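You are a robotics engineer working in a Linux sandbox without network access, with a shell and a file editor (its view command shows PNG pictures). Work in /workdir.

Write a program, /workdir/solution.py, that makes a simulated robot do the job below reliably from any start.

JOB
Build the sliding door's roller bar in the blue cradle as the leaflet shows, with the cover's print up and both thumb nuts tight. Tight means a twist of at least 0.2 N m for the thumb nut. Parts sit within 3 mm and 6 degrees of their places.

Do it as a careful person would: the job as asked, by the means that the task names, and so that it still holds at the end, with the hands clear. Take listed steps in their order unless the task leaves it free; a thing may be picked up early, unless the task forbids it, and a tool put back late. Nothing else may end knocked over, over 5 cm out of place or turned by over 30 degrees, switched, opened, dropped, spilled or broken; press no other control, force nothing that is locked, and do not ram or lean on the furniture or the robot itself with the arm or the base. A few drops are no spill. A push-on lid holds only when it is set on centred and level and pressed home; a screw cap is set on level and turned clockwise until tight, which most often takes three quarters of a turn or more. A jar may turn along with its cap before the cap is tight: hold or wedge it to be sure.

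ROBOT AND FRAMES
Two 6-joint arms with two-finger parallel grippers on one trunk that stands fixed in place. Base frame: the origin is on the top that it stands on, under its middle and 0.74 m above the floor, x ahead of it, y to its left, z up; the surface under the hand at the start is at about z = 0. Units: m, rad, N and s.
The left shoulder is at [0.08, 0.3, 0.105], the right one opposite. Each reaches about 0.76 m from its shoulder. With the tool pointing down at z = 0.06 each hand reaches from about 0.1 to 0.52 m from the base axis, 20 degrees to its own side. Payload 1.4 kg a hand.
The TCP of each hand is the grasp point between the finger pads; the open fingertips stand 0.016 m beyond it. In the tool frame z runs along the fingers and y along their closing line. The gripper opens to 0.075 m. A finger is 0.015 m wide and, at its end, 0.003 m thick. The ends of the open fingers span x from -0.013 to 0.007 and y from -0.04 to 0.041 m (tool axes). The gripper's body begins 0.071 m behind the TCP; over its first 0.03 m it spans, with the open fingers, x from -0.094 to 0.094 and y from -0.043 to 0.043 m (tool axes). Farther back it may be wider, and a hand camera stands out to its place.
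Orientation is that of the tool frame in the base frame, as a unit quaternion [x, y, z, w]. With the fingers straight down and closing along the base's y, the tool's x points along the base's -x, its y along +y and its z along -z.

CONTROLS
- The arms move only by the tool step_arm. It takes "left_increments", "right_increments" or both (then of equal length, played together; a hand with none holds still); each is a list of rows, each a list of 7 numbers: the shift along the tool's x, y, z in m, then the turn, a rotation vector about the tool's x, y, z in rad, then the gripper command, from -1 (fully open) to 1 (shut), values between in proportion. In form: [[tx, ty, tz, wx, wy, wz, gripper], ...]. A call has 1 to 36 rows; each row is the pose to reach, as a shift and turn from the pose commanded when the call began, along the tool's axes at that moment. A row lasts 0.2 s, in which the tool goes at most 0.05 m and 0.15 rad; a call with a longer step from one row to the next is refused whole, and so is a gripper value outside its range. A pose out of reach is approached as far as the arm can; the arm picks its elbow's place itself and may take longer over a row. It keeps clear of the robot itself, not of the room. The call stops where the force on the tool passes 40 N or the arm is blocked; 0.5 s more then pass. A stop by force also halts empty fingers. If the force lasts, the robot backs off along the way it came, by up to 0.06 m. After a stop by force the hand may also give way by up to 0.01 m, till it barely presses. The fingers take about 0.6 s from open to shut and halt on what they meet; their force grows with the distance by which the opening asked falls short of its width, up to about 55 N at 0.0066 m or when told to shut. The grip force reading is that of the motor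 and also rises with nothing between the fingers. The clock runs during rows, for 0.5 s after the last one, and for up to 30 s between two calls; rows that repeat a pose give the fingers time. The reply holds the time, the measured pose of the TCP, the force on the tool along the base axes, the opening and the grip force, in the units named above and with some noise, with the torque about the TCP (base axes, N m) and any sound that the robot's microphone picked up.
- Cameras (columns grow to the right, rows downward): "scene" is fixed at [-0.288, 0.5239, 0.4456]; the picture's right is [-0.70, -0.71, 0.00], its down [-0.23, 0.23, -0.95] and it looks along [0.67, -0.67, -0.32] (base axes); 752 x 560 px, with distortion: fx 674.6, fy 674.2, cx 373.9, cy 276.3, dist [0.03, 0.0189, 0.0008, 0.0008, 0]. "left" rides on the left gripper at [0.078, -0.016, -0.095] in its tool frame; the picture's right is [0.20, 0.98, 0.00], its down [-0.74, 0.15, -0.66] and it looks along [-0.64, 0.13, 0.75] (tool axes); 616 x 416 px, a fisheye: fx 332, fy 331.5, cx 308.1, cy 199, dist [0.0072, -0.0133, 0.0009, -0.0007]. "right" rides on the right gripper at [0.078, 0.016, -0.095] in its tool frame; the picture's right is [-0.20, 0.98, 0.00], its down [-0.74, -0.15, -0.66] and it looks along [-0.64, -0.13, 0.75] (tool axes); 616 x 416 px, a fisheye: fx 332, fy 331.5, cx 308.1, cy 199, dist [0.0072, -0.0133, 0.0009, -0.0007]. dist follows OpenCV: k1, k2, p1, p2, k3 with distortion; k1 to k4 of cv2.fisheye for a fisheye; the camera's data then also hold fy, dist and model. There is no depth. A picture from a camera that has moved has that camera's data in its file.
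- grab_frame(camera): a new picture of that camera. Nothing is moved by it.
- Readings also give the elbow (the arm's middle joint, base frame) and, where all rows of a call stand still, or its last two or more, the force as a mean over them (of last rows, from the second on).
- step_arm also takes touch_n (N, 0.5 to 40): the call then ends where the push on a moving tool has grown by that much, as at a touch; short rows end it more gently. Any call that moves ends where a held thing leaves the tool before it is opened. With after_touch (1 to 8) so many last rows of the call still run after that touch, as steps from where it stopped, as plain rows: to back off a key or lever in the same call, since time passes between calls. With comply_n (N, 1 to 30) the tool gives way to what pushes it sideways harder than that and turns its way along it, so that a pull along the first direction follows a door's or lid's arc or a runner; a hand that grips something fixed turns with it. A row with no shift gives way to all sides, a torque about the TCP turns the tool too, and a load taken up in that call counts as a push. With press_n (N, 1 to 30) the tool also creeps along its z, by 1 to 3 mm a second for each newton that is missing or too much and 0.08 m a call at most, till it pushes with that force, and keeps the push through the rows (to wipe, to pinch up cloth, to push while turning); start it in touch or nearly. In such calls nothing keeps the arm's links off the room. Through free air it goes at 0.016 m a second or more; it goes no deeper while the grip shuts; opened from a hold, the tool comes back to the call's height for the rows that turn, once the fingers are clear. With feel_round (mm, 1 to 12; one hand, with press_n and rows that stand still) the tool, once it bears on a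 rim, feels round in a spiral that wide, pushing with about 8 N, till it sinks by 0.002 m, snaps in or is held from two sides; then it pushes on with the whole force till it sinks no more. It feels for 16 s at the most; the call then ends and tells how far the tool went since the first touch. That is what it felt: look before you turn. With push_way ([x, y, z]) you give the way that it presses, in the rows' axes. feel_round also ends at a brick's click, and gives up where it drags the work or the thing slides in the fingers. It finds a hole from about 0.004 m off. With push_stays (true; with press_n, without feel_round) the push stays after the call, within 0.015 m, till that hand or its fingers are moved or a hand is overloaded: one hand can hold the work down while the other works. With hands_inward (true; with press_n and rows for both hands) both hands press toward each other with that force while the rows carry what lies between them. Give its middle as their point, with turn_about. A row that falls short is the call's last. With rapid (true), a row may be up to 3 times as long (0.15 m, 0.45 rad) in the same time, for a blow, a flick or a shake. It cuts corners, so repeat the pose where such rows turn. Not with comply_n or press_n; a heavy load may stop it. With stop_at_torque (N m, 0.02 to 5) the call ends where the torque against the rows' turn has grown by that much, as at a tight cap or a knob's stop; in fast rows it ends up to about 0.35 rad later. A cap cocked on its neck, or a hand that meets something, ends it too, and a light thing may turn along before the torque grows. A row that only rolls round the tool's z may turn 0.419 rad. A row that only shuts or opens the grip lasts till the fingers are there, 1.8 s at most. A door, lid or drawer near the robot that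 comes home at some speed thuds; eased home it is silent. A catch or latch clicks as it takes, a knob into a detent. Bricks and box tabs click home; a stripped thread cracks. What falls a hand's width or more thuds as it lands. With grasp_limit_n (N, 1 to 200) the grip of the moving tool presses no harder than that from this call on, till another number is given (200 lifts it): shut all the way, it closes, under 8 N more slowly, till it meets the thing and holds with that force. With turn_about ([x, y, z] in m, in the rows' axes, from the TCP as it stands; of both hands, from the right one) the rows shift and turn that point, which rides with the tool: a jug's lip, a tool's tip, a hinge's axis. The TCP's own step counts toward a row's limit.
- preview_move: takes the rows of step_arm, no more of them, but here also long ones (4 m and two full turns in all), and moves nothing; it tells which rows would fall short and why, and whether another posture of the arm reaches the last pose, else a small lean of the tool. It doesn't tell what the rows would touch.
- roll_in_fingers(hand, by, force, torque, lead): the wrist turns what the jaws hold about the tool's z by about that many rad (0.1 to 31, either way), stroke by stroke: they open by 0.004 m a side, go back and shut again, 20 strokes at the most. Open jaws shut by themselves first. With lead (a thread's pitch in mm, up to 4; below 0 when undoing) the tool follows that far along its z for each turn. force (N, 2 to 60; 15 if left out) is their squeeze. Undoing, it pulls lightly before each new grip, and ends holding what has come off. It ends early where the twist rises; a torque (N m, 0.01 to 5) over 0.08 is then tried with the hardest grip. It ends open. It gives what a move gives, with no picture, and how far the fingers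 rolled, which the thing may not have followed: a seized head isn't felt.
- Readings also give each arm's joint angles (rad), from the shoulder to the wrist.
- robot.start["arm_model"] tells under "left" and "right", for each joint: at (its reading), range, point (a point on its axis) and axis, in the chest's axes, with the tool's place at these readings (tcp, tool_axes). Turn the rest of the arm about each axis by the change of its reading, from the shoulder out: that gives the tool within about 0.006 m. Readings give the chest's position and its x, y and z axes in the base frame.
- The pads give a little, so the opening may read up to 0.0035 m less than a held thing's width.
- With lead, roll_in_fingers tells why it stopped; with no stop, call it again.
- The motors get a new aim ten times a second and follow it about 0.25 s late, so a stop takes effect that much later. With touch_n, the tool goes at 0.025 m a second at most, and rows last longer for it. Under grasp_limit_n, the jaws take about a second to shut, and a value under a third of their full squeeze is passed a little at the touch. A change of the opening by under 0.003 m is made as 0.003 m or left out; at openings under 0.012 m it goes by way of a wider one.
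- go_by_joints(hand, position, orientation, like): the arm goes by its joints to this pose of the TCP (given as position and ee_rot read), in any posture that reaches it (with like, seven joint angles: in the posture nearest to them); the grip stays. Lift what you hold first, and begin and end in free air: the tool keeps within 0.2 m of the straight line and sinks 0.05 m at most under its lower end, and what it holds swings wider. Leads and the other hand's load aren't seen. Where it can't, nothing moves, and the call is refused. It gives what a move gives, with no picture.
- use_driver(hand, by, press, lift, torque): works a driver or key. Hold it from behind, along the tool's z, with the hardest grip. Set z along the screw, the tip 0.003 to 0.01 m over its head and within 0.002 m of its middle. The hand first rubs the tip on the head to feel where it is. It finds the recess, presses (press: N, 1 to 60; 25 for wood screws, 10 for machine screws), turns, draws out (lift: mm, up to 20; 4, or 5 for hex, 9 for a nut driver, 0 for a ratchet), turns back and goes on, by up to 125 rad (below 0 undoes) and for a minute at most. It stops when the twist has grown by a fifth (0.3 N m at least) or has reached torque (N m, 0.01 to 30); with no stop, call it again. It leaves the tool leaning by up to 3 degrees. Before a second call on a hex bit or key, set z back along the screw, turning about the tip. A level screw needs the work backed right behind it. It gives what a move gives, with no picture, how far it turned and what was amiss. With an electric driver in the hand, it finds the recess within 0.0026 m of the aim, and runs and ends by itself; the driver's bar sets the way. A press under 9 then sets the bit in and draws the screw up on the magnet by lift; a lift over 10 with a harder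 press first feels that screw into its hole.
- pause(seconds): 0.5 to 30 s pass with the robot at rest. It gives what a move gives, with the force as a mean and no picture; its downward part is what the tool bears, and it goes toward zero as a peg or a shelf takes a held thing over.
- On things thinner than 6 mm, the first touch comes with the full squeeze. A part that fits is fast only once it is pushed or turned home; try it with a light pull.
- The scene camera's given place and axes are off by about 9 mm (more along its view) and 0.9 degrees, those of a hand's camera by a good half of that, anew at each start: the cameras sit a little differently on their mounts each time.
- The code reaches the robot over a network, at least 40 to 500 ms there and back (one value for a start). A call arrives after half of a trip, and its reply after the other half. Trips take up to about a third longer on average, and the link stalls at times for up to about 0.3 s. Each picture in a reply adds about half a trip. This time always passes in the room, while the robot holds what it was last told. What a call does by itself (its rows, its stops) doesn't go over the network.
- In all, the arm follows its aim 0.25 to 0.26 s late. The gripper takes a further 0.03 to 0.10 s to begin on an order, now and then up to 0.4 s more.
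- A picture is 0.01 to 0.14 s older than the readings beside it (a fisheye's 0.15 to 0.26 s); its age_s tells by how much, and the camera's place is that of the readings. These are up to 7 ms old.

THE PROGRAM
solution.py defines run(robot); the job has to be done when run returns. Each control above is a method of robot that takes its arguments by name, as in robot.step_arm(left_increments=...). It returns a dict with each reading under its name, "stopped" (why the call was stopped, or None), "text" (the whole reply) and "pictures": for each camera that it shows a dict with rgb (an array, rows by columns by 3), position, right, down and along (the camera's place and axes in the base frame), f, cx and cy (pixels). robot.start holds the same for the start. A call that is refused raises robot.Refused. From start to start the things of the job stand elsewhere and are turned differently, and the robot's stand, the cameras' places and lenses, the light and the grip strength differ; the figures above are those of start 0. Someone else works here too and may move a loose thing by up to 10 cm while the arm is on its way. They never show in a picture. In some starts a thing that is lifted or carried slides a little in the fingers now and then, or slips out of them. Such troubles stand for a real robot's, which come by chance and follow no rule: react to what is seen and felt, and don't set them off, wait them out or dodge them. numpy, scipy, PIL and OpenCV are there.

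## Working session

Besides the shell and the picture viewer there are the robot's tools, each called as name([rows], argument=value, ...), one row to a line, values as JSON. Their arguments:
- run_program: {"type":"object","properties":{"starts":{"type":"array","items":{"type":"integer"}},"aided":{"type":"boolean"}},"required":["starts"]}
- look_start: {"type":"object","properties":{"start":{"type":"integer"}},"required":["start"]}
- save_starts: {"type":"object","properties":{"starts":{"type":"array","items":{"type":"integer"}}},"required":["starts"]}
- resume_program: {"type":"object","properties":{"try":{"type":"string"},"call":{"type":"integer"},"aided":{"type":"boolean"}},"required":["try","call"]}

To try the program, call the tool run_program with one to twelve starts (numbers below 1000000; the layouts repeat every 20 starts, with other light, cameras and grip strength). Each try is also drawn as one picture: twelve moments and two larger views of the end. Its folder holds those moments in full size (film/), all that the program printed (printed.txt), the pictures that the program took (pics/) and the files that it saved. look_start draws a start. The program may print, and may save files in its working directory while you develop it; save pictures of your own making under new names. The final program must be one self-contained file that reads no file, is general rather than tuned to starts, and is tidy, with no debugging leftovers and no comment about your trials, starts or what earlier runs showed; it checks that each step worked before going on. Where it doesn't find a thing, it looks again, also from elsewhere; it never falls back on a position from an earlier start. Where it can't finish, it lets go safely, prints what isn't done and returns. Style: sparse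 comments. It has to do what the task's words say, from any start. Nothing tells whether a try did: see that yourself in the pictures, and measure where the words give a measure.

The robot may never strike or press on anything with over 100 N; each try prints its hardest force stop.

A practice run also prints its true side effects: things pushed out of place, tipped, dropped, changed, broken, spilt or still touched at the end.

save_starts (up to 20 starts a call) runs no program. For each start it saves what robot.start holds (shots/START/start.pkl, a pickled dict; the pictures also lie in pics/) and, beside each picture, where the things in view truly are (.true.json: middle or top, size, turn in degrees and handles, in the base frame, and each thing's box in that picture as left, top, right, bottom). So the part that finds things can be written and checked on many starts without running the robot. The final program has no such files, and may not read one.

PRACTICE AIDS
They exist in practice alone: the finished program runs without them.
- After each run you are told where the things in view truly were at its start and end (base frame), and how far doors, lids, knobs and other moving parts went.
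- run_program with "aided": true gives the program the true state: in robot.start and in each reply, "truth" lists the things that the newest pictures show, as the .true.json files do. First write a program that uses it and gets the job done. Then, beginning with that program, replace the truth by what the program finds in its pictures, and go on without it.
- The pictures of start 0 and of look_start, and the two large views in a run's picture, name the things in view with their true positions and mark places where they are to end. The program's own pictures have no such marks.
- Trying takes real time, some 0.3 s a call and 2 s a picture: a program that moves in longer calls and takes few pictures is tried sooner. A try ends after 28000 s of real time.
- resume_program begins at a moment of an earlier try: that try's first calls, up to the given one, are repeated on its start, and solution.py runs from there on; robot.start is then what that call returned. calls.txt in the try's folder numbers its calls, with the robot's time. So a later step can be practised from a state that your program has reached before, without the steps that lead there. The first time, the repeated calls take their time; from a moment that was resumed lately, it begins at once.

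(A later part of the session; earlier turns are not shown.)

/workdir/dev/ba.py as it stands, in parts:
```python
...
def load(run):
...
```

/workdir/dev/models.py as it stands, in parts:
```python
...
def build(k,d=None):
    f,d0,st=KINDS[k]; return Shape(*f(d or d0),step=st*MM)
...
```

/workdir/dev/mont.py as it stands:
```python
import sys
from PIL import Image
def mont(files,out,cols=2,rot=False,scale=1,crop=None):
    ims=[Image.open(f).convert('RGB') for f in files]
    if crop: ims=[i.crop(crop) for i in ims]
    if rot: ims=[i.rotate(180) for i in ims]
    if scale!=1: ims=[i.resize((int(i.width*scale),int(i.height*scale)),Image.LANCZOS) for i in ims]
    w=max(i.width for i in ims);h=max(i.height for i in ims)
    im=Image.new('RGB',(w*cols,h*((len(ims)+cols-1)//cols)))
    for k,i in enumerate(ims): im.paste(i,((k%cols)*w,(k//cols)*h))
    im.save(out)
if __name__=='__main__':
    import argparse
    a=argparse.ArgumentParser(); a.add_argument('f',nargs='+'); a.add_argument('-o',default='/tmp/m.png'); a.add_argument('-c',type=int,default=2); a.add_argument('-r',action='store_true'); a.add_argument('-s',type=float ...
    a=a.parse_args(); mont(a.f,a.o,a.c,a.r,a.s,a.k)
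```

View /tmp/m.png

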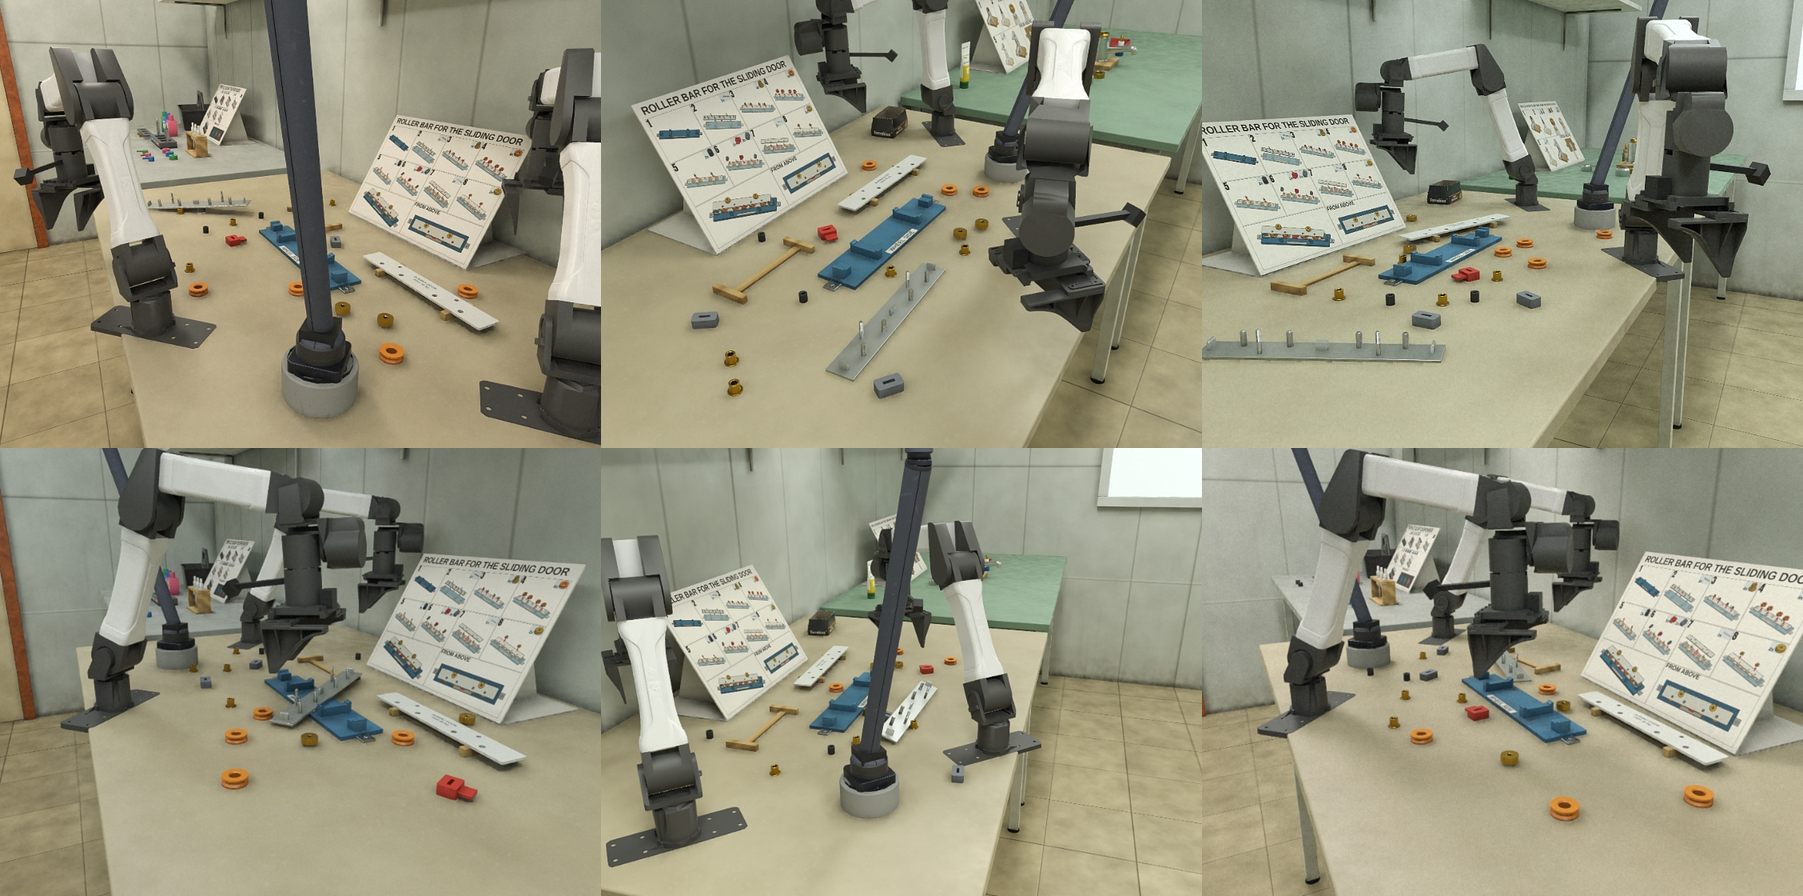

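```bash
cd /workdir && cat > src/a_math.py <<'E'
import cv2
import numpy as np
from scipy.spatial import ConvexHull
from scipy.spatial.transform import Rotation

MM = 0.001
DEG = np.pi / 180
X, Y, Z = np.eye(3)
DOWN = np.diag([-1.0, 1.0, -1.0])


# ---------------------------------------------------------------- geometry

def skew(vector):
    return np.cross(np.eye(3), vector)


def spin(axis, angle):
    angle = np.asarray(angle, float)[..., None, None]
    k = skew(axis)
    return np.eye(3) + np.sin(angle) * k + (1 - np.cos(angle)) * (k @ k)


def frame(place=(0, 0, 0), axes=np.eye(3)):
    place = np.asarray(place, float)
    pose = np.zeros(np.broadcast_shapes(place.shape[:-1], axes.shape[:-2]) + (4, 4))
    pose[..., :3, :3] = axes
    pose[..., :3, 3] = place
    pose[..., 3, 3] = 1
    return pose


def flat(x, y, z, yaw=0.0):
    return frame((x, y, z), spin(Z, yaw))


def nudge(six):
    return frame(six[:3], cv2.Rodrigues(np.array(six[3:], float))[0])


def offset(pose):
    return np.r_[pose[:3, 3], Rotation.from_matrix(pose[:3, :3]).as_rotvec()]


def adjoint(pose):
    out = np.zeros((6, 6))
    out[:3, :3] = out[3:, 3:] = pose[:3, :3]
    out[:3, 3:] = skew(pose[:3, 3]) @ pose[:3, :3]
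    return out


def inv(pose):
    return np.linalg.inv(pose)


def apply(pose, points):
    return np.asarray(points, float) @ pose[..., :3, :3].swapaxes(-1, -2) + (
        pose[:3, 3] if pose.ndim == 2 else pose[..., None, :3, 3])


def shifted(pose, by):
    return frame(pose[..., :3, 3] + by, pose[..., :3, :3])


def norm(vectors):
    return np.linalg.norm(vectors, axis=-1)


def unit(vectors):
    return vectors / (norm(vectors)[..., None] + 1e-12)


def wrap(angle):
    return (angle + np.pi) % (2 * np.pi) - np.pi


def yaw_of(pose):
    return np.arctan2(pose[1, 0], pose[0, 0])


def tilt_of(pose):
    return np.arccos(np.clip(pose[2, 2], -1, 1))


def grid(*axes):
    return np.stack(np.meshgrid(*axes, indexing="ij"), -1).reshape(-1, len(axes))
E
cat > src/b_chain.py <<'E'


# ---------------------------------------------------------------- kinematics

ACTIVE = [0, 1, 3, 4, 5, 6]


class Chain:
    """An arm's nominal kinematics. Joint vectors and poses may come in stacks."""

    def __init__(self, model, chest):
        self.limits = np.array(model["range"])[ACTIVE]
        self.points = np.array(model["point"])[ACTIVE] + chest
        self.axes = unit(np.array(model["axis"])[ACTIVE])
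        tool_axes = Rotation.from_matrix(np.array(model["tool_axes"]).T).as_matrix()
        self.home = frame(np.array(model["tcp"]) + chest, tool_axes)
        self.axes, self.points, self.home = self.joints(-np.array(model["at"])[ACTIVE])
        self.foot = self.points[0] * [1, 1, 0]

    def joints(self, q):
        pose, axes, points = np.eye(4), [], []
        for j, (axis, point) in enumerate(zip(self.axes, self.points)):
            turn = spin(axis, q[..., j])
            pose = pose @ frame(point - turn @ point, turn)
            axes.append(pose[..., :3, :3] @ axis)
            points.append(pose[..., :3, :3] @ point + pose[..., :3, 3])
        return np.stack(axes, -2), np.stack(points, -2), pose @ self.home

    def tool(self, q):
        return self.joints(q)[2]

    def jacobian(self, q):
        """Shift and turn of the tool, in its own axes, for each joint."""
        axes, points, tool = self.joints(q)
        return np.vstack([(np.cross(axes, tool[:3, 3] - points) @ tool[:3, :3]).T, (axes @ tool[:3, :3]).T])

    def weight(self, q):
        """Rough gravity torque on each joint."""
        axes, points, tool = self.joints(q)
        hand = tool[..., :3, 3] - 0.11 * tool[..., :3, 2]
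        masses = [(1, 1.4, points[..., 1:3, :].mean(-2)), (2, 0.9, points[..., 2:4, :].mean(-2)),
                  (3, 0.45, points[..., 4, :]), (5, 0.9, hand)]
        return sum((np.cross(at[..., None, :] - points, -9.8 * mass * Z) * axes).sum(-1) * (np.arange(6) <= last)
                   for last, mass, at in masses)

    def solve(self, tool):
        """Joint angles for a tool pose, elbow up; nan where it is out of reach."""
        p = self.points
        hub = np.array([p[5, 0], p[0, 1], p[4, 2]])
        wrist = (tool @ inv(self.home) @ np.r_[hub, 1])[..., :3] - self.foot
        heading = np.arctan2(wrist[..., 1], wrist[..., 0])
        axes = spin(Z, -heading) @ tool[..., :3, :3]
        along = axes[..., :, 2]
        pitch = np.arctan2(along[..., 0], along[..., 2]) % (2 * np.pi)
        swing = np.arccos(np.clip(along[..., 1] * self.home[1, 2], -1, 1))
        rest = (spin(Y, pitch) @ spin(self.axes[4], swing)).swapaxes(-1, -2) @ axes @ self.home[:3, :3].T
        roll = np.arctan2(rest[..., 0, 2], rest[..., 0, 0]) * self.axes[5, 1]
        upper, fore, short = p[2, 2] - p[1, 2], p[3] - p[2], hub[2] - p[3, 2]
        lower = np.hypot(fore[0], fore[2])
        out = norm(wrist[..., :2]) - short * np.sin(pitch) - (p[1, 0] - p[0, 0])
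        up = wrist[..., 2] - short * np.cos(pitch) - p[1, 2]
        cos = (out ** 2 + up ** 2 - upper ** 2 - lower ** 2) / (2 * upper * lower)
        bend = np.arccos(np.where(abs(cos) < 1, cos, np.nan))
        shoulder = np.arctan2(out, up) - np.arctan2(lower * np.sin(bend), upper + lower * np.cos(bend))
        elbow = bend - np.arctan2(fore[0], fore[2])
        return np.stack([heading * self.axes[0, 2], shoulder, elbow, pitch - shoulder - elbow, swing, roll], -1)

    def margin(self, q):
        return np.nan_to_num(np.minimum(q - self.limits[:, 0], self.limits[:, 1] - q).min(-1), nan=-1)
E
cat > dev/build.py <<'E'
"""build.py [extra files...] -> solution.py  (src/*.py + extras)"""
import sys,glob,os
os.chdir('/workdir')
extra=[a for a in sys.argv[1:] if not a.startswith('-')]
only=[a[1:] for a in sys.argv[1:] if a.startswith('-')]
files=[f for f in sorted(glob.glob('src/[a-z]_*.py')) if not only or os.path.basename(f)[0] in only[0]]
open('solution.py','w').write(''.join(open(f).read() for f in files+extra))
E
cat > dev/lib.py <<'E'
import glob,pickle,os,sys,time,json
from PIL import Image
for _f in sorted(glob.glob('/workdir/src/[a-z]_*.py')): exec(compile(open(_f).read(),_f,'exec'))
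np.set_printoptions(precision=2,suppress=True,linewidth=200)
U=np.r_[[1e3]*3,[1/DEG]*3]
def tile(ims,cols,out='/tmp/m.png'):
    h=max(i.shape[0] for i in ims); w=max(i.shape[1] for i in ims)
    o=np.zeros((h*((len(ims)+cols-1)//cols),w*cols,3),np.uint8)
    for k,i in enumerate(ims): o[(k//cols)*h:(k//cols)*h+i.shape[0],(k%cols)*w:(k%cols)*w+i.shape[1]]=i
    Image.fromarray(o).save(out)
E
cd dev && python3 - <<'E'
from lib import *
st=pickle.load(open('../shots/1/start.pkl','rb'))
for s in['left','right']:
    C=Chain(st['arm_model'][s],np.array(st['chest position']))
    q=np.array(st[s+'_joint angles'])[ACTIVE]; print(C.tool(q)[:3,3]*1e3,st[s+'_position'],C.weight(q))
    Q=q+np.random.uniform(-.5,.5,(2000,6)); t=time.time(); S=C.solve(C.tool(Q)); print(time.time()-t,np.nanmax(abs(S-Q),0)*1e3,np.isnan(S).sum())
    print(np.nanmax(abs(C.tool(S)-C.tool(Q)))*1e3)
    d=np.random.randn(6)*1e-4; print((offset(inv(C.tool(q))@C.tool(q+d))-C.jacobian(q)@d)*1e6)
print({k:v for k,v in st['pictures']['left'].items() if k!='rgb'})
E
ls ../runs/008_start38/pics | head -4; head -5 ../runs/008_start38/calls.txt | cut -c1-200
```

```text
[194.03 622.53  92.61] [0.194, 0.6227, 0.093] [ 0.    7.32  4.4  -0.04 -0.34 -0.  ]
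0.005543708801269531 [0.21 0.63 1.09 0.55 0.23 0.26] 0
0.13075474502866058
[-0.   -0.   -0.    0.    0.   -0.01]
[ 397.94 -294.93  125.45] [0.3982, -0.2948, 0.1258] [ 0.    7.46  4.21 -0.23  0.01 -0.  ]
0.004340410232543945 [0.21 0.55 1.05 0.4  0.14 0.13] 0
0.250717269270867
[ 0.01  0.   -0.01 -0.    0.   -0.  ]
{'position': array([0.12, 0.61, 0.19]), 'right': array([-0.22,  0.98, -0.01]), 'down': array([0.75, 0.17, 0.64]), 'along': array([ 0.63,  0.13, -0.76]), 'f': 332.0, 'cx': 308.1, 'cy': 199.0, 'fy': 331.5, 'dist': array([ 0.01, -0.01,  0.  , -0.  ]), 'model': 'fisheye', 'age_s': 0.225}
000_left.json
000_left.png
000_right.json
000_right.png
1 1.6 s step_arm
2 5.2 s step_arm
3 6.6 s step_arm
4 7.5 s step_arm
5 7.6 s grab_frame
```

```bash
cd /workdir && cat > dev/rec.py <<'E'


import pickle, os, time
class Recorder:
    def __init__(s,robot): s.r=robot; s.start=robot.start; s.Refused=robot.Refused; s.log=[('start',{},s.slim(robot.start),None)]; s.note=None
    def slim(s,d):
        d=dict(d); d['pictures']={k:{a:b for a,b in p.items() if a!='rgb'} for k,p in (d.get('pictures') or {}).items()}; return d
    def __getattr__(s,name):
        def f(**kw):
            try: d=getattr(s.r,name)(**kw)
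            except s.Refused as e: s.log.append((name,kw,{'refused':str(e)},s.note)); raise
            s.log.append((name,kw,s.slim(d),s.note)); return d
        return f
    def save(s): pickle.dump(s.log,open('log.pkl','wb'))
E
cat > dev/x_survey.py <<'E'
class A:
    def __init__(s,robot,side):
        s.side=side; s.c=Chain(robot.start['arm_model'][side],np.array(robot.start['chest position'])); s.aim=np.array(robot.start[side+'_joint angles'])[ACTIVE]
    def post(s,h,r,z,pitch,sw=0,roll=0):
        T=frame(s.c.foot,spin(Z,h*DEG))@frame((r,0,z),spin(Y,-pitch*DEG)@DOWN); q=s.c.solve(T)+[0,0,0,0,sw,roll]
        assert s.c.margin(q)>.02,(h,r,z,pitch,q); return q
    def rows(s,qs):
        T0=inv(s.c.tool(s.aim)); s.aim=qs[-1]; return [list(offset(T0@T))+[-1] for T in s.c.tool(np.array(qs))]
def go(R,goals,**kw):
    for n in range(2,36):
        u=np.arange(n+1)/n; u=(u+u*u*(3-2*u))/2; P={a:a.aim+(q-a.aim)*u[:,None] for a,q in goals.items()}
        S=np.array([offset(inv(x)@y) for a,p in P.items() for x,y in zip(a.c.tool(p),a.c.tool(p)[1:])])
        if norm(S[:,:3]).max()<.048 and norm(S[:,3:]).max()<.145: break
    d=R.step_arm(**{a.side+'_increments':a.rows(list(p[1:])) for a,p in P.items()},**kw)
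    if d['stopped'] or 'reach' in d['text']: print('!!',d['stopped'],[l for l in d['text'].split('\n') if 'reach' in l])
    return d
def run(robot):
    R=Recorder(robot); L,Rt=A(robot,'left'),A(robot,'right')
    hd=lambda a:a.aim[0]*a.c.axes[0,2]/DEG
    go(R,{a:a.post(hd(a),.22,.15,5) for a in(L,Rt)})
    V=[(.16,.14,-3),(.23,.19,15),(.24,.25,35)]
    for k,(hl,hr) in enumerate(zip([100,58,15,-25,-62],[62,25,-15,-58,-100])):
        for m,v in enumerate(V[::-1] if k%2 else V):
            sg=(-1)**(k+m); go(R,{a:a.post(h,*v,sw=.1*sg*(m==1),roll=.35*sg*(1 if m!=1 else 2)) for a,h in((L,hl),(Rt,hr))})
            R.note=dict(left=L.aim,right=Rt.aim)
            for s in('left','right'): R.grab_frame(camera=s)
    R.save()
    if abs(robot.start['left_position'][2]-.1072)<.0006 and abs(robot.start['right_position'][1]+.2947)<.001:
        np.set_printoptions(precision=1,suppress=True,linewidth=200); a=Rt
        def dq(d): return (a.c.solve(frame(d['right_position'],Rotation.from_quat(d['right_ee_rot']).as_matrix()))-a.aim)*1e3
        d=go(R,{a:a.post(-60,.2,.13,0,.2,.5)}); print(os.cpu_count(),os.getcwd(),dq(d),d['time'])
        for s in(.5,.5,1,3): d=R.pause(seconds=s); print('pause',dq(d),d['time'])
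        for v in[(-62,.21,.125,0,.2,.45),(-40,.25,.13,10),(-60,.2,.13,0)]:
            a.aim=a.post(*v); T=a.c.tool(a.aim); d=R.go_by_joints(hand='right',position=list(T[:3,3]),orientation=list(Rotation.from_matrix(T[:3,:3]).as_quat()),like=list(np.insert(a.aim,2,0))); print('gbj',dq(d),d['time'])
        print(d['text'][-300:])
        d=go(R,{a:a.post(-80,.2,.05,0)}); print(dq(d))
        d=go(R,{a:a.post(-80,.2,-.03,0)},touch_n=4); print(dq(d),d['right_position'],d['right_wrist_force'],d['time'],d['stopped'])
        a.aim=a.aim+dq(d)/1e3; d=go(R,{a:a.post(-80,.2,.06,0)}); print(dq(d),d['right_position'],a.c.tool(a.aim)[:3,3]*1e3)
        for k in(1.8,-1.5,1.3,-1.1,.9,-.7,0): d=R.step_arm(right_increments=a.rows([a.post(-80,.2,.06,0)+k*np.array([7,20,15,14,12,10])*1e-3]*2))
        print('true aim offset',dq(d),np.array(d['right_position'])*1e3-a.c.tool(a.aim)[:3,3]*1e3)
        R.save()
E
python3 dev/build.py dev/rec.py dev/x_survey.py
```

```text
(no output)
```

run_program(starts=[0,1,4,12], aided=true)

```text
start 0: the program crashed; ended at 68 s after 59 calls; force stops 0; side effects: none; picture: runs/009_start0/film.png
truly, at the start (base frame, m): axle plate middle [0.462, 0.161, 0.025], turned 23.0 degrees; flanged bush middle [0.508, -0.205, 0.008], turned 106.0 degrees; grooved wheel middle [0.365, -0.543, 0.006], turned -167.0 degrees; flanged bush middle [0.191, -0.089, 0.008], turned -120.0 degrees; grooved wheel middle [0.301, -0.465, 0.006], turned 160.0 degrees; flanged bush middle [0.491, -0.152, 0.008], turned -21.0 degrees; grooved wheel middle [0.244, -0.164, 0.006], turned -9.0 degrees; flanged bush middle [0.158, -0.021, 0.008], turned -129.0 degrees; spacer sleeve middle [0.285, 0.104, 0.008], turned 63.0 degrees; end buffer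 middle [0.217, 0.191, 0.008], turned 30.0 degrees; spacer sleeve middle [0.266, 0.022, 0.008], turned 147.0 degrees; end buffer middle [0.398, 0.21, 0.008], turned -3.0 degrees; track guide middle [0.243, -0.622, 0.008], turned 15.0 degrees; cover plate middle [0.476, -0.42, 0.016], turned -81.0 degrees; thumb nut middle [0.435, -0.199, 0.007], turned 170.0 degrees; thumb nut middle [0.279, -0.521, 0.007], turned 91.0 degrees
truly, at the end (base frame, m): axle plate middle [0.462, 0.161, 0.025], turned 23.0 degrees; flanged bush middle [0.508, -0.205, 0.008], turned 106.0 degrees; grooved wheel middle [0.365, -0.543, 0.006], turned -167.0 degrees; flanged bush middle [0.191, -0.089, 0.008], turned -120.0 degrees; grooved wheel middle [0.301, -0.465, 0.006], turned 160.0 degrees; flanged bush middle [0.491, -0.152, 0.008], turned -21.0 degrees; grooved wheel middle [0.244, -0.164, 0.006], turned -9.0 degrees; flanged bush middle [0.158, -0.021, 0.008], turned -129.0 degrees; grooved wheel middle [0.14, -0.348, 0.006], turned 32.0 degrees; spacer sleeve middle [0.285, 0.104, 0.008], turned 63.0 degrees; end buffer middle [0.217, 0.191, 0.008], turned 30.0 degrees; spacer sleeve middle [0.266, 0.022, 0.008], turned 147.0 degrees; end buffer middle [0.398, 0.21, 0.008], turned -3.0 degrees; track guide middle [0.243, -0.622, 0.008], turned 15.0 degrees; cover plate middle [0.476, -0.42, 0.016], turned -81.0 degrees; thumb nut middle [0.435, -0.199, 0.007], turned 170.0 degrees
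2 /workdir/runs/009_start0 [-11.1 -18.3  -9.4 -13.8 -18.  -19.7] 51.7
pause [ -8.3 -17.3  -8.9  -9.3  -5.8  -9.5] 52.8
pause [ -8.3 -17.3  -8.9  -9.3  -5.8  -9.5] 54.0
pause [ -8.3 -17.3  -8.9  -9.3  -5.8  -9.5] 55.5
pause [ -8.3 -17.3  -8.9  -9.3  -5.8  -9.5] 59.2
gbj [  2.5 -12.6   5.2  11.8  -7.4  17.4] 60.0
gbj [-5.4 -2.2 16.1 25.2 26.7 61.3] 61.1
gbj [  8.1  20.1 -18.2 -27.2   4.1  10.8] 62.1
right_ft_torque: [-0.04, -0.05, -0.09]
right_grip_width: 0.075
right_gripper_force: 0.1
right_joint angles: [-1.04, -0.087, 0.0, 1.888, 1.314, 1.574, 0.01]
right_elbow: [0.058, -0.2971, 0.3682]
chest position: [-0.0001, -0.0001, 0.1049]
chest axes: [[1.0, 0.0, 0.0], [0.0, 1.0, 0.0], [0.0, 0.0, 1.0]]
[  9.3   0.3 -27.6  47.2   1.    4.1]
!! stopped in row 2 (right hand): the force on the tool changed by as much as was asked; the commanded pose now lies on the row's line, as far along as the tool got []
[   4.3 -101.  -126.4  223.3    1.8    1.8] [0.0961, -0.5016, 0.0197] [-0.2, 0.4, 5.3] 66.0 stopped in row 2 (right hand): the force on the tool changed by as much as was asked; the commanded pose now lies on the row's line, as far along as the tool got
[  0.7  16.   17.4 -40.3   2.    3.9] [0.0952, -0.5005, 0.0519] [  94.7 -497.    60. ]
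Traceback (most recent call last):
  File "solution.py", line 208, in run
    for k in(1.8,-1.5,1.3,-1.1,.9,-.7,0): d=R.step_arm(right_increments=a.rows([a.post(-80,.2,.06,0)+k*np.array([7,20,15,14,12,10])*1e-3]*2))
                                            ~~~~~~~~~~^^^^^^^^^^^^^^^^^^^^^^^^^^^^^^^^^^^^^^^^^^^^^^^^^^^^^^^^^^^^^^^^^^^^^^^^^^^^^^^^^^^^^^^
  File "solution.py", line 165, in f
    try: d=getattr(s.r,name)(**kw)
           ~~~~~~~~~~~~~~~~~^^^^^^
Refused: row 1 steps farther than a row can; nothing moved

start 1: the program ran to its end; ended at 64 s after 46 calls; force stops 0; side effects: none; picture: runs/009_start1/film.png
truly, at the start (base frame, m): axle plate middle [0.604, 0.542, 0.033], turned -81.0 degrees; flanged bush middle [0.257, 0.352, 0.008], turned -125.0 degrees; grooved wheel middle [0.344, -0.188, 0.006], turned -52.0 degrees; flanged bush middle [0.532, 0.39, 0.008], turned -13.0 degrees; grooved wheel middle [0.183, 0.288, 0.006], turned 75.0 degrees; flanged bush middle [0.786, 0.188, 0.008], turned 46.0 degrees; grooved wheel middle [0.246, 0.113, 0.006], turned -101.0 degrees; flanged bush middle [0.566, 0.57, 0.008], turned -99.0 degrees; grooved wheel middle [0.104, -0.08, 0.006], turned 139.0 degrees; spacer sleeve middle [0.605, 0.342, 0.008], turned -123.0 degrees; end buffer middle [0.609, 0.529, 0.008], turned -55.0 degrees; spacer sleeve middle [0.459, 0.429, 0.008], turned -153.0 degrees; end buffer middle [0.49, 0.103, 0.008], turned -68.0 degrees; track guide middle [0.424, 0.328, 0.008], turned 50.0 degrees; cover plate middle [0.322, -0.104, 0.016], turned -133.0 degrees; thumb nut middle [0.189, -0.058, 0.007], turned 134.0 degrees
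truly, at the end (base frame, m): axle plate middle [0.604, 0.542, 0.033], turned -81.0 degrees; flanged bush middle [0.257, 0.352, 0.008], turned -125.0 degrees; grooved wheel middle [0.344, -0.188, 0.006], turned -52.0 degrees; flanged bush middle [0.532, 0.39, 0.008], turned -13.0 degrees; grooved wheel middle [0.183, 0.288, 0.006], turned 75.0 degrees; flanged bush middle [0.786, 0.188, 0.008], turned 46.0 degrees; grooved wheel middle [0.246, 0.113, 0.006], turned -101.0 degrees; flanged bush middle [0.566, 0.57, 0.008], turned -99.0 degrees; grooved wheel middle [0.104, -0.08, 0.006], turned 139.0 degrees; spacer sleeve middle [0.605, 0.342, 0.008], turned -123.0 degrees; end buffer middle [0.609, 0.529, 0.008], turned -55.0 degrees; spacer sleeve middle [0.459, 0.429, 0.008], turned -153.0 degrees; end buffer middle [0.49, 0.103, 0.008], turned -68.0 degrees; track guide middle [0.424, 0.328, 0.008], turned 50.0 degrees; cover plate middle [0.322, -0.104, 0.016], turned -133.0 degrees; thumb nut middle [0.189, -0.058, 0.007], turned 134.0 degrees

start 4: the program ran to its end; ended at 60 s after 46 calls; force stops 0; side effects: none; picture: runs/009_start4/film.png
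truly, at the start (base frame, m): axle plate middle [0.413, -0.131, 0.029], turned 82.0 degrees; flanged bush middle [0.085, 0.15, 0.008], turned -162.0 degrees; grooved wheel middle [0.407, -0.482, 0.006], turned -34.0 degrees; flanged bush middle [0.07, -0.039, 0.008], turned 16.0 degrees; grooved wheel middle [0.345, -0.357, 0.006], turned -126.0 degrees; flanged bush middle [0.263, -0.221, 0.008], turned 50.0 degrees; grooved wheel middle [0.343, -0.25, 0.006], turned 31.0 degrees; flanged bush middle [0.141, -0.007, 0.008], turned 20.0 degrees; grooved wheel middle [0.594, -0.269, 0.006], turned -7.0 degrees; spacer sleeve middle [0.404, 0.205, 0.008], turned -50.0 degrees; end buffer middle [0.192, 0.043, 0.008], turned 3.0 degrees; spacer sleeve middle [0.149, 0.17, 0.008], turned 27.0 degrees; end buffer middle [0.154, -0.127, 0.008], turned -147.0 degrees; track guide middle [0.684, -0.41, 0.008], turned 73.0 degrees; cover plate middle [0.643, -0.205, 0.016], turned -45.0 degrees; thumb nut middle [0.685, -0.152, 0.007], turned -50.0 degrees
truly, at the end (base frame, m): axle plate middle [0.413, -0.131, 0.029], turned 82.0 degrees; flanged bush middle [0.085, 0.15, 0.008], turned -162.0 degrees; grooved wheel middle [0.407, -0.482, 0.006], turned -34.0 degrees; flanged bush middle [0.07, -0.039, 0.008], turned 16.0 degrees; grooved wheel middle [0.345, -0.357, 0.006], turned -126.0 degrees; flanged bush middle [0.263, -0.221, 0.008], turned 50.0 degrees; grooved wheel middle [0.343, -0.25, 0.006], turned 31.0 degrees; flanged bush middle [0.141, -0.007, 0.008], turned 20.0 degrees; grooved wheel middle [0.594, -0.269, 0.006], turned -7.0 degrees; spacer sleeve middle [0.404, 0.205, 0.008], turned -50.0 degrees; end buffer middle [0.192, 0.043, 0.008],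 turned 3.0 degrees; spacer sleeve middle [0.149, 0.17, 0.008], turned 27.0 degrees; end buffer middle [0.154, -0.127, 0.008], turned -147.0 degrees; track guide middle [0.684, -0.41, 0.008], turned 73.0 degrees; cover plate middle [0.643, -0.205, 0.016], turned -45.0 degrees; thumb nut middle [0.685, -0.152, 0.007], turned -50.0 degrees

start 12: the program ran to its end; ended at 56 s after 46 calls; force stops 0; side effects: none; picture: runs/009_start12/film.png
truly, at the start (base frame, m): axle plate middle [0.233, 0.106, 0.024], turned 31.0 degrees; flanged bush middle [0.271, 0.377, 0.008], turned -49.0 degrees; grooved wheel middle [0.251, -0.142, 0.006], turned 129.0 degrees; flanged bush middle [0.183, 0.537, 0.008], turned 93.0 degrees; grooved wheel middle [0.352, -0.077, 0.006], turned -168.0 degrees; flanged bush middle [0.271, 0.534, 0.008], turned 170.0 degrees; grooved wheel middle [0.388, 0.007, 0.006], turned -152.0 degrees; flanged bush middle [0.129, 0.32, 0.008], turned -174.0 degrees; grooved wheel middle [0.177, -0.042, 0.006], turned -180.0 degrees; spacer sleeve middle [0.364, 0.515, 0.008], turned -1.0 degrees; end buffer middle [0.395, 0.455, 0.008], turned -166.0 degrees; spacer sleeve middle [0.192, 0.235, 0.008], turned -167.0 degrees; end buffer middle [0.239, 0.294, 0.008], turned 70.0 degrees; track guide middle [0.392, -0.236, 0.008], turned -167.0 degrees; cover plate middle [0.46, -0.05, 0.016], turned -90.0 degrees; thumb nut middle [0.19, -0.148, 0.007], turned 82.0 degrees
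truly, at the end (base frame, m): axle plate middle [0.233, 0.106, 0.024], turned 31.0 degrees; flanged bush middle [0.271, 0.377, 0.008], turned -49.0 degrees; grooved wheel middle [0.251, -0.142, 0.006], turned 129.0 degrees; flanged bush middle [0.183, 0.537, 0.008], turned 93.0 degrees; grooved wheel middle [0.352, -0.077, 0.006], turned -168.0 degrees; flanged bush middle [0.271, 0.534, 0.008], turned 170.0 degrees; grooved wheel middle [0.388, 0.007, 0.006], turned -152.0 degrees; flanged bush middle [0.129, 0.32, 0.008], turned -174.0 degrees; grooved wheel middle [0.177, -0.042, 0.006], turned -180.0 degrees; spacer sleeve middle [0.364, 0.515, 0.008], turned -1.0 degrees; end buffer middle [0.395, 0.455, 0.008], turned -166.0 degrees; spacer sleeve middle [0.192, 0.235, 0.008], turned -167.0 degrees; end buffer middle [0.239, 0.294, 0.008], turned 70.0 degrees; track guide middle [0.392, -0.236, 0.008], turned -167.0 degrees; cover plate middle [0.46, -0.05, 0.016], turned -90.0 degrees; thumb nut middle [0.19, -0.148, 0.007], turned 82.0 degrees
```

```bash
cd /workdir
ls runs/009_start1/pics/*.png | head -8; python3 dev/mont.py $(ls runs/009_start1/pics/*_left.png | tail -15) -r -c 5 -s 0.62
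```

```text
runs/009_start1/pics/000_left.png
runs/009_start1/pics/000_right.png
runs/009_start1/pics/000_scene.png
runs/009_start1/pics/004_left.png
runs/009_start1/pics/005_right.png
runs/009_start1/pics/007_left.png
runs/009_start1/pics/008_right.png
runs/009_start1/pics/011_left.png
```

View /tmp/m.png

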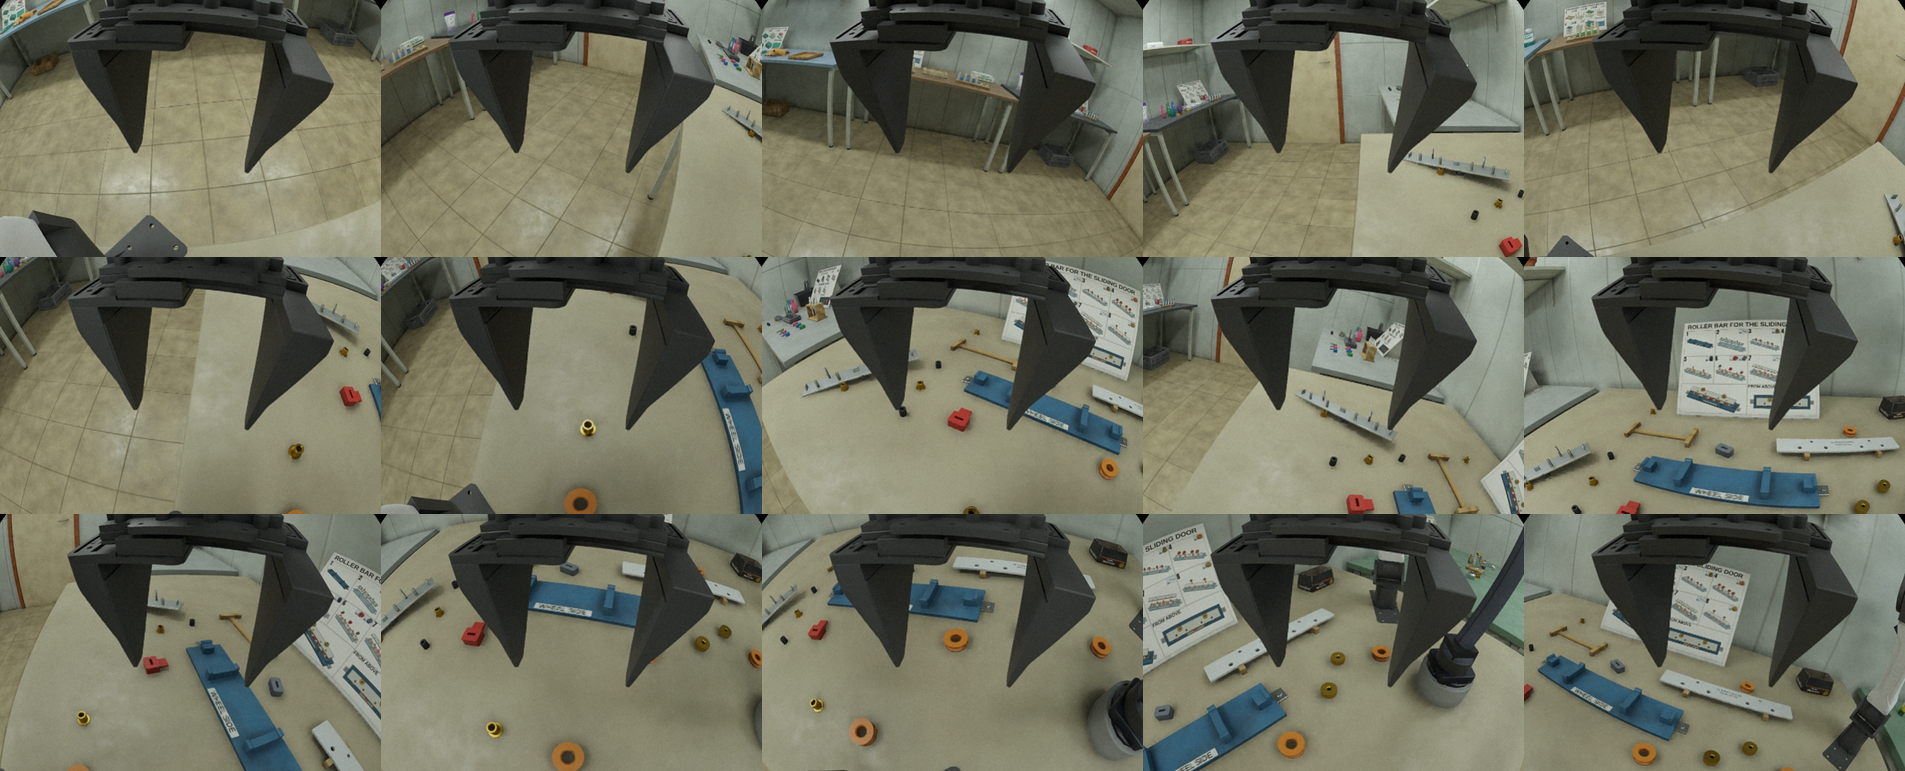

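```bash
cd /workdir && python3 - <<'E'
s=open('dev/x_survey.py').read()
s=s[:s.index("    if abs(robot.start['left_position']")].replace("a.rows(list(p[1:]))","a.rows(list(p[1:])+[p[-1]]*2)").replace("range(2,36)","range(2,34)")
open('dev/x_survey.py','w').write(s)
E
python3 dev/build.py dev/rec.py dev/x_survey.py
```

```text
(no output)
```

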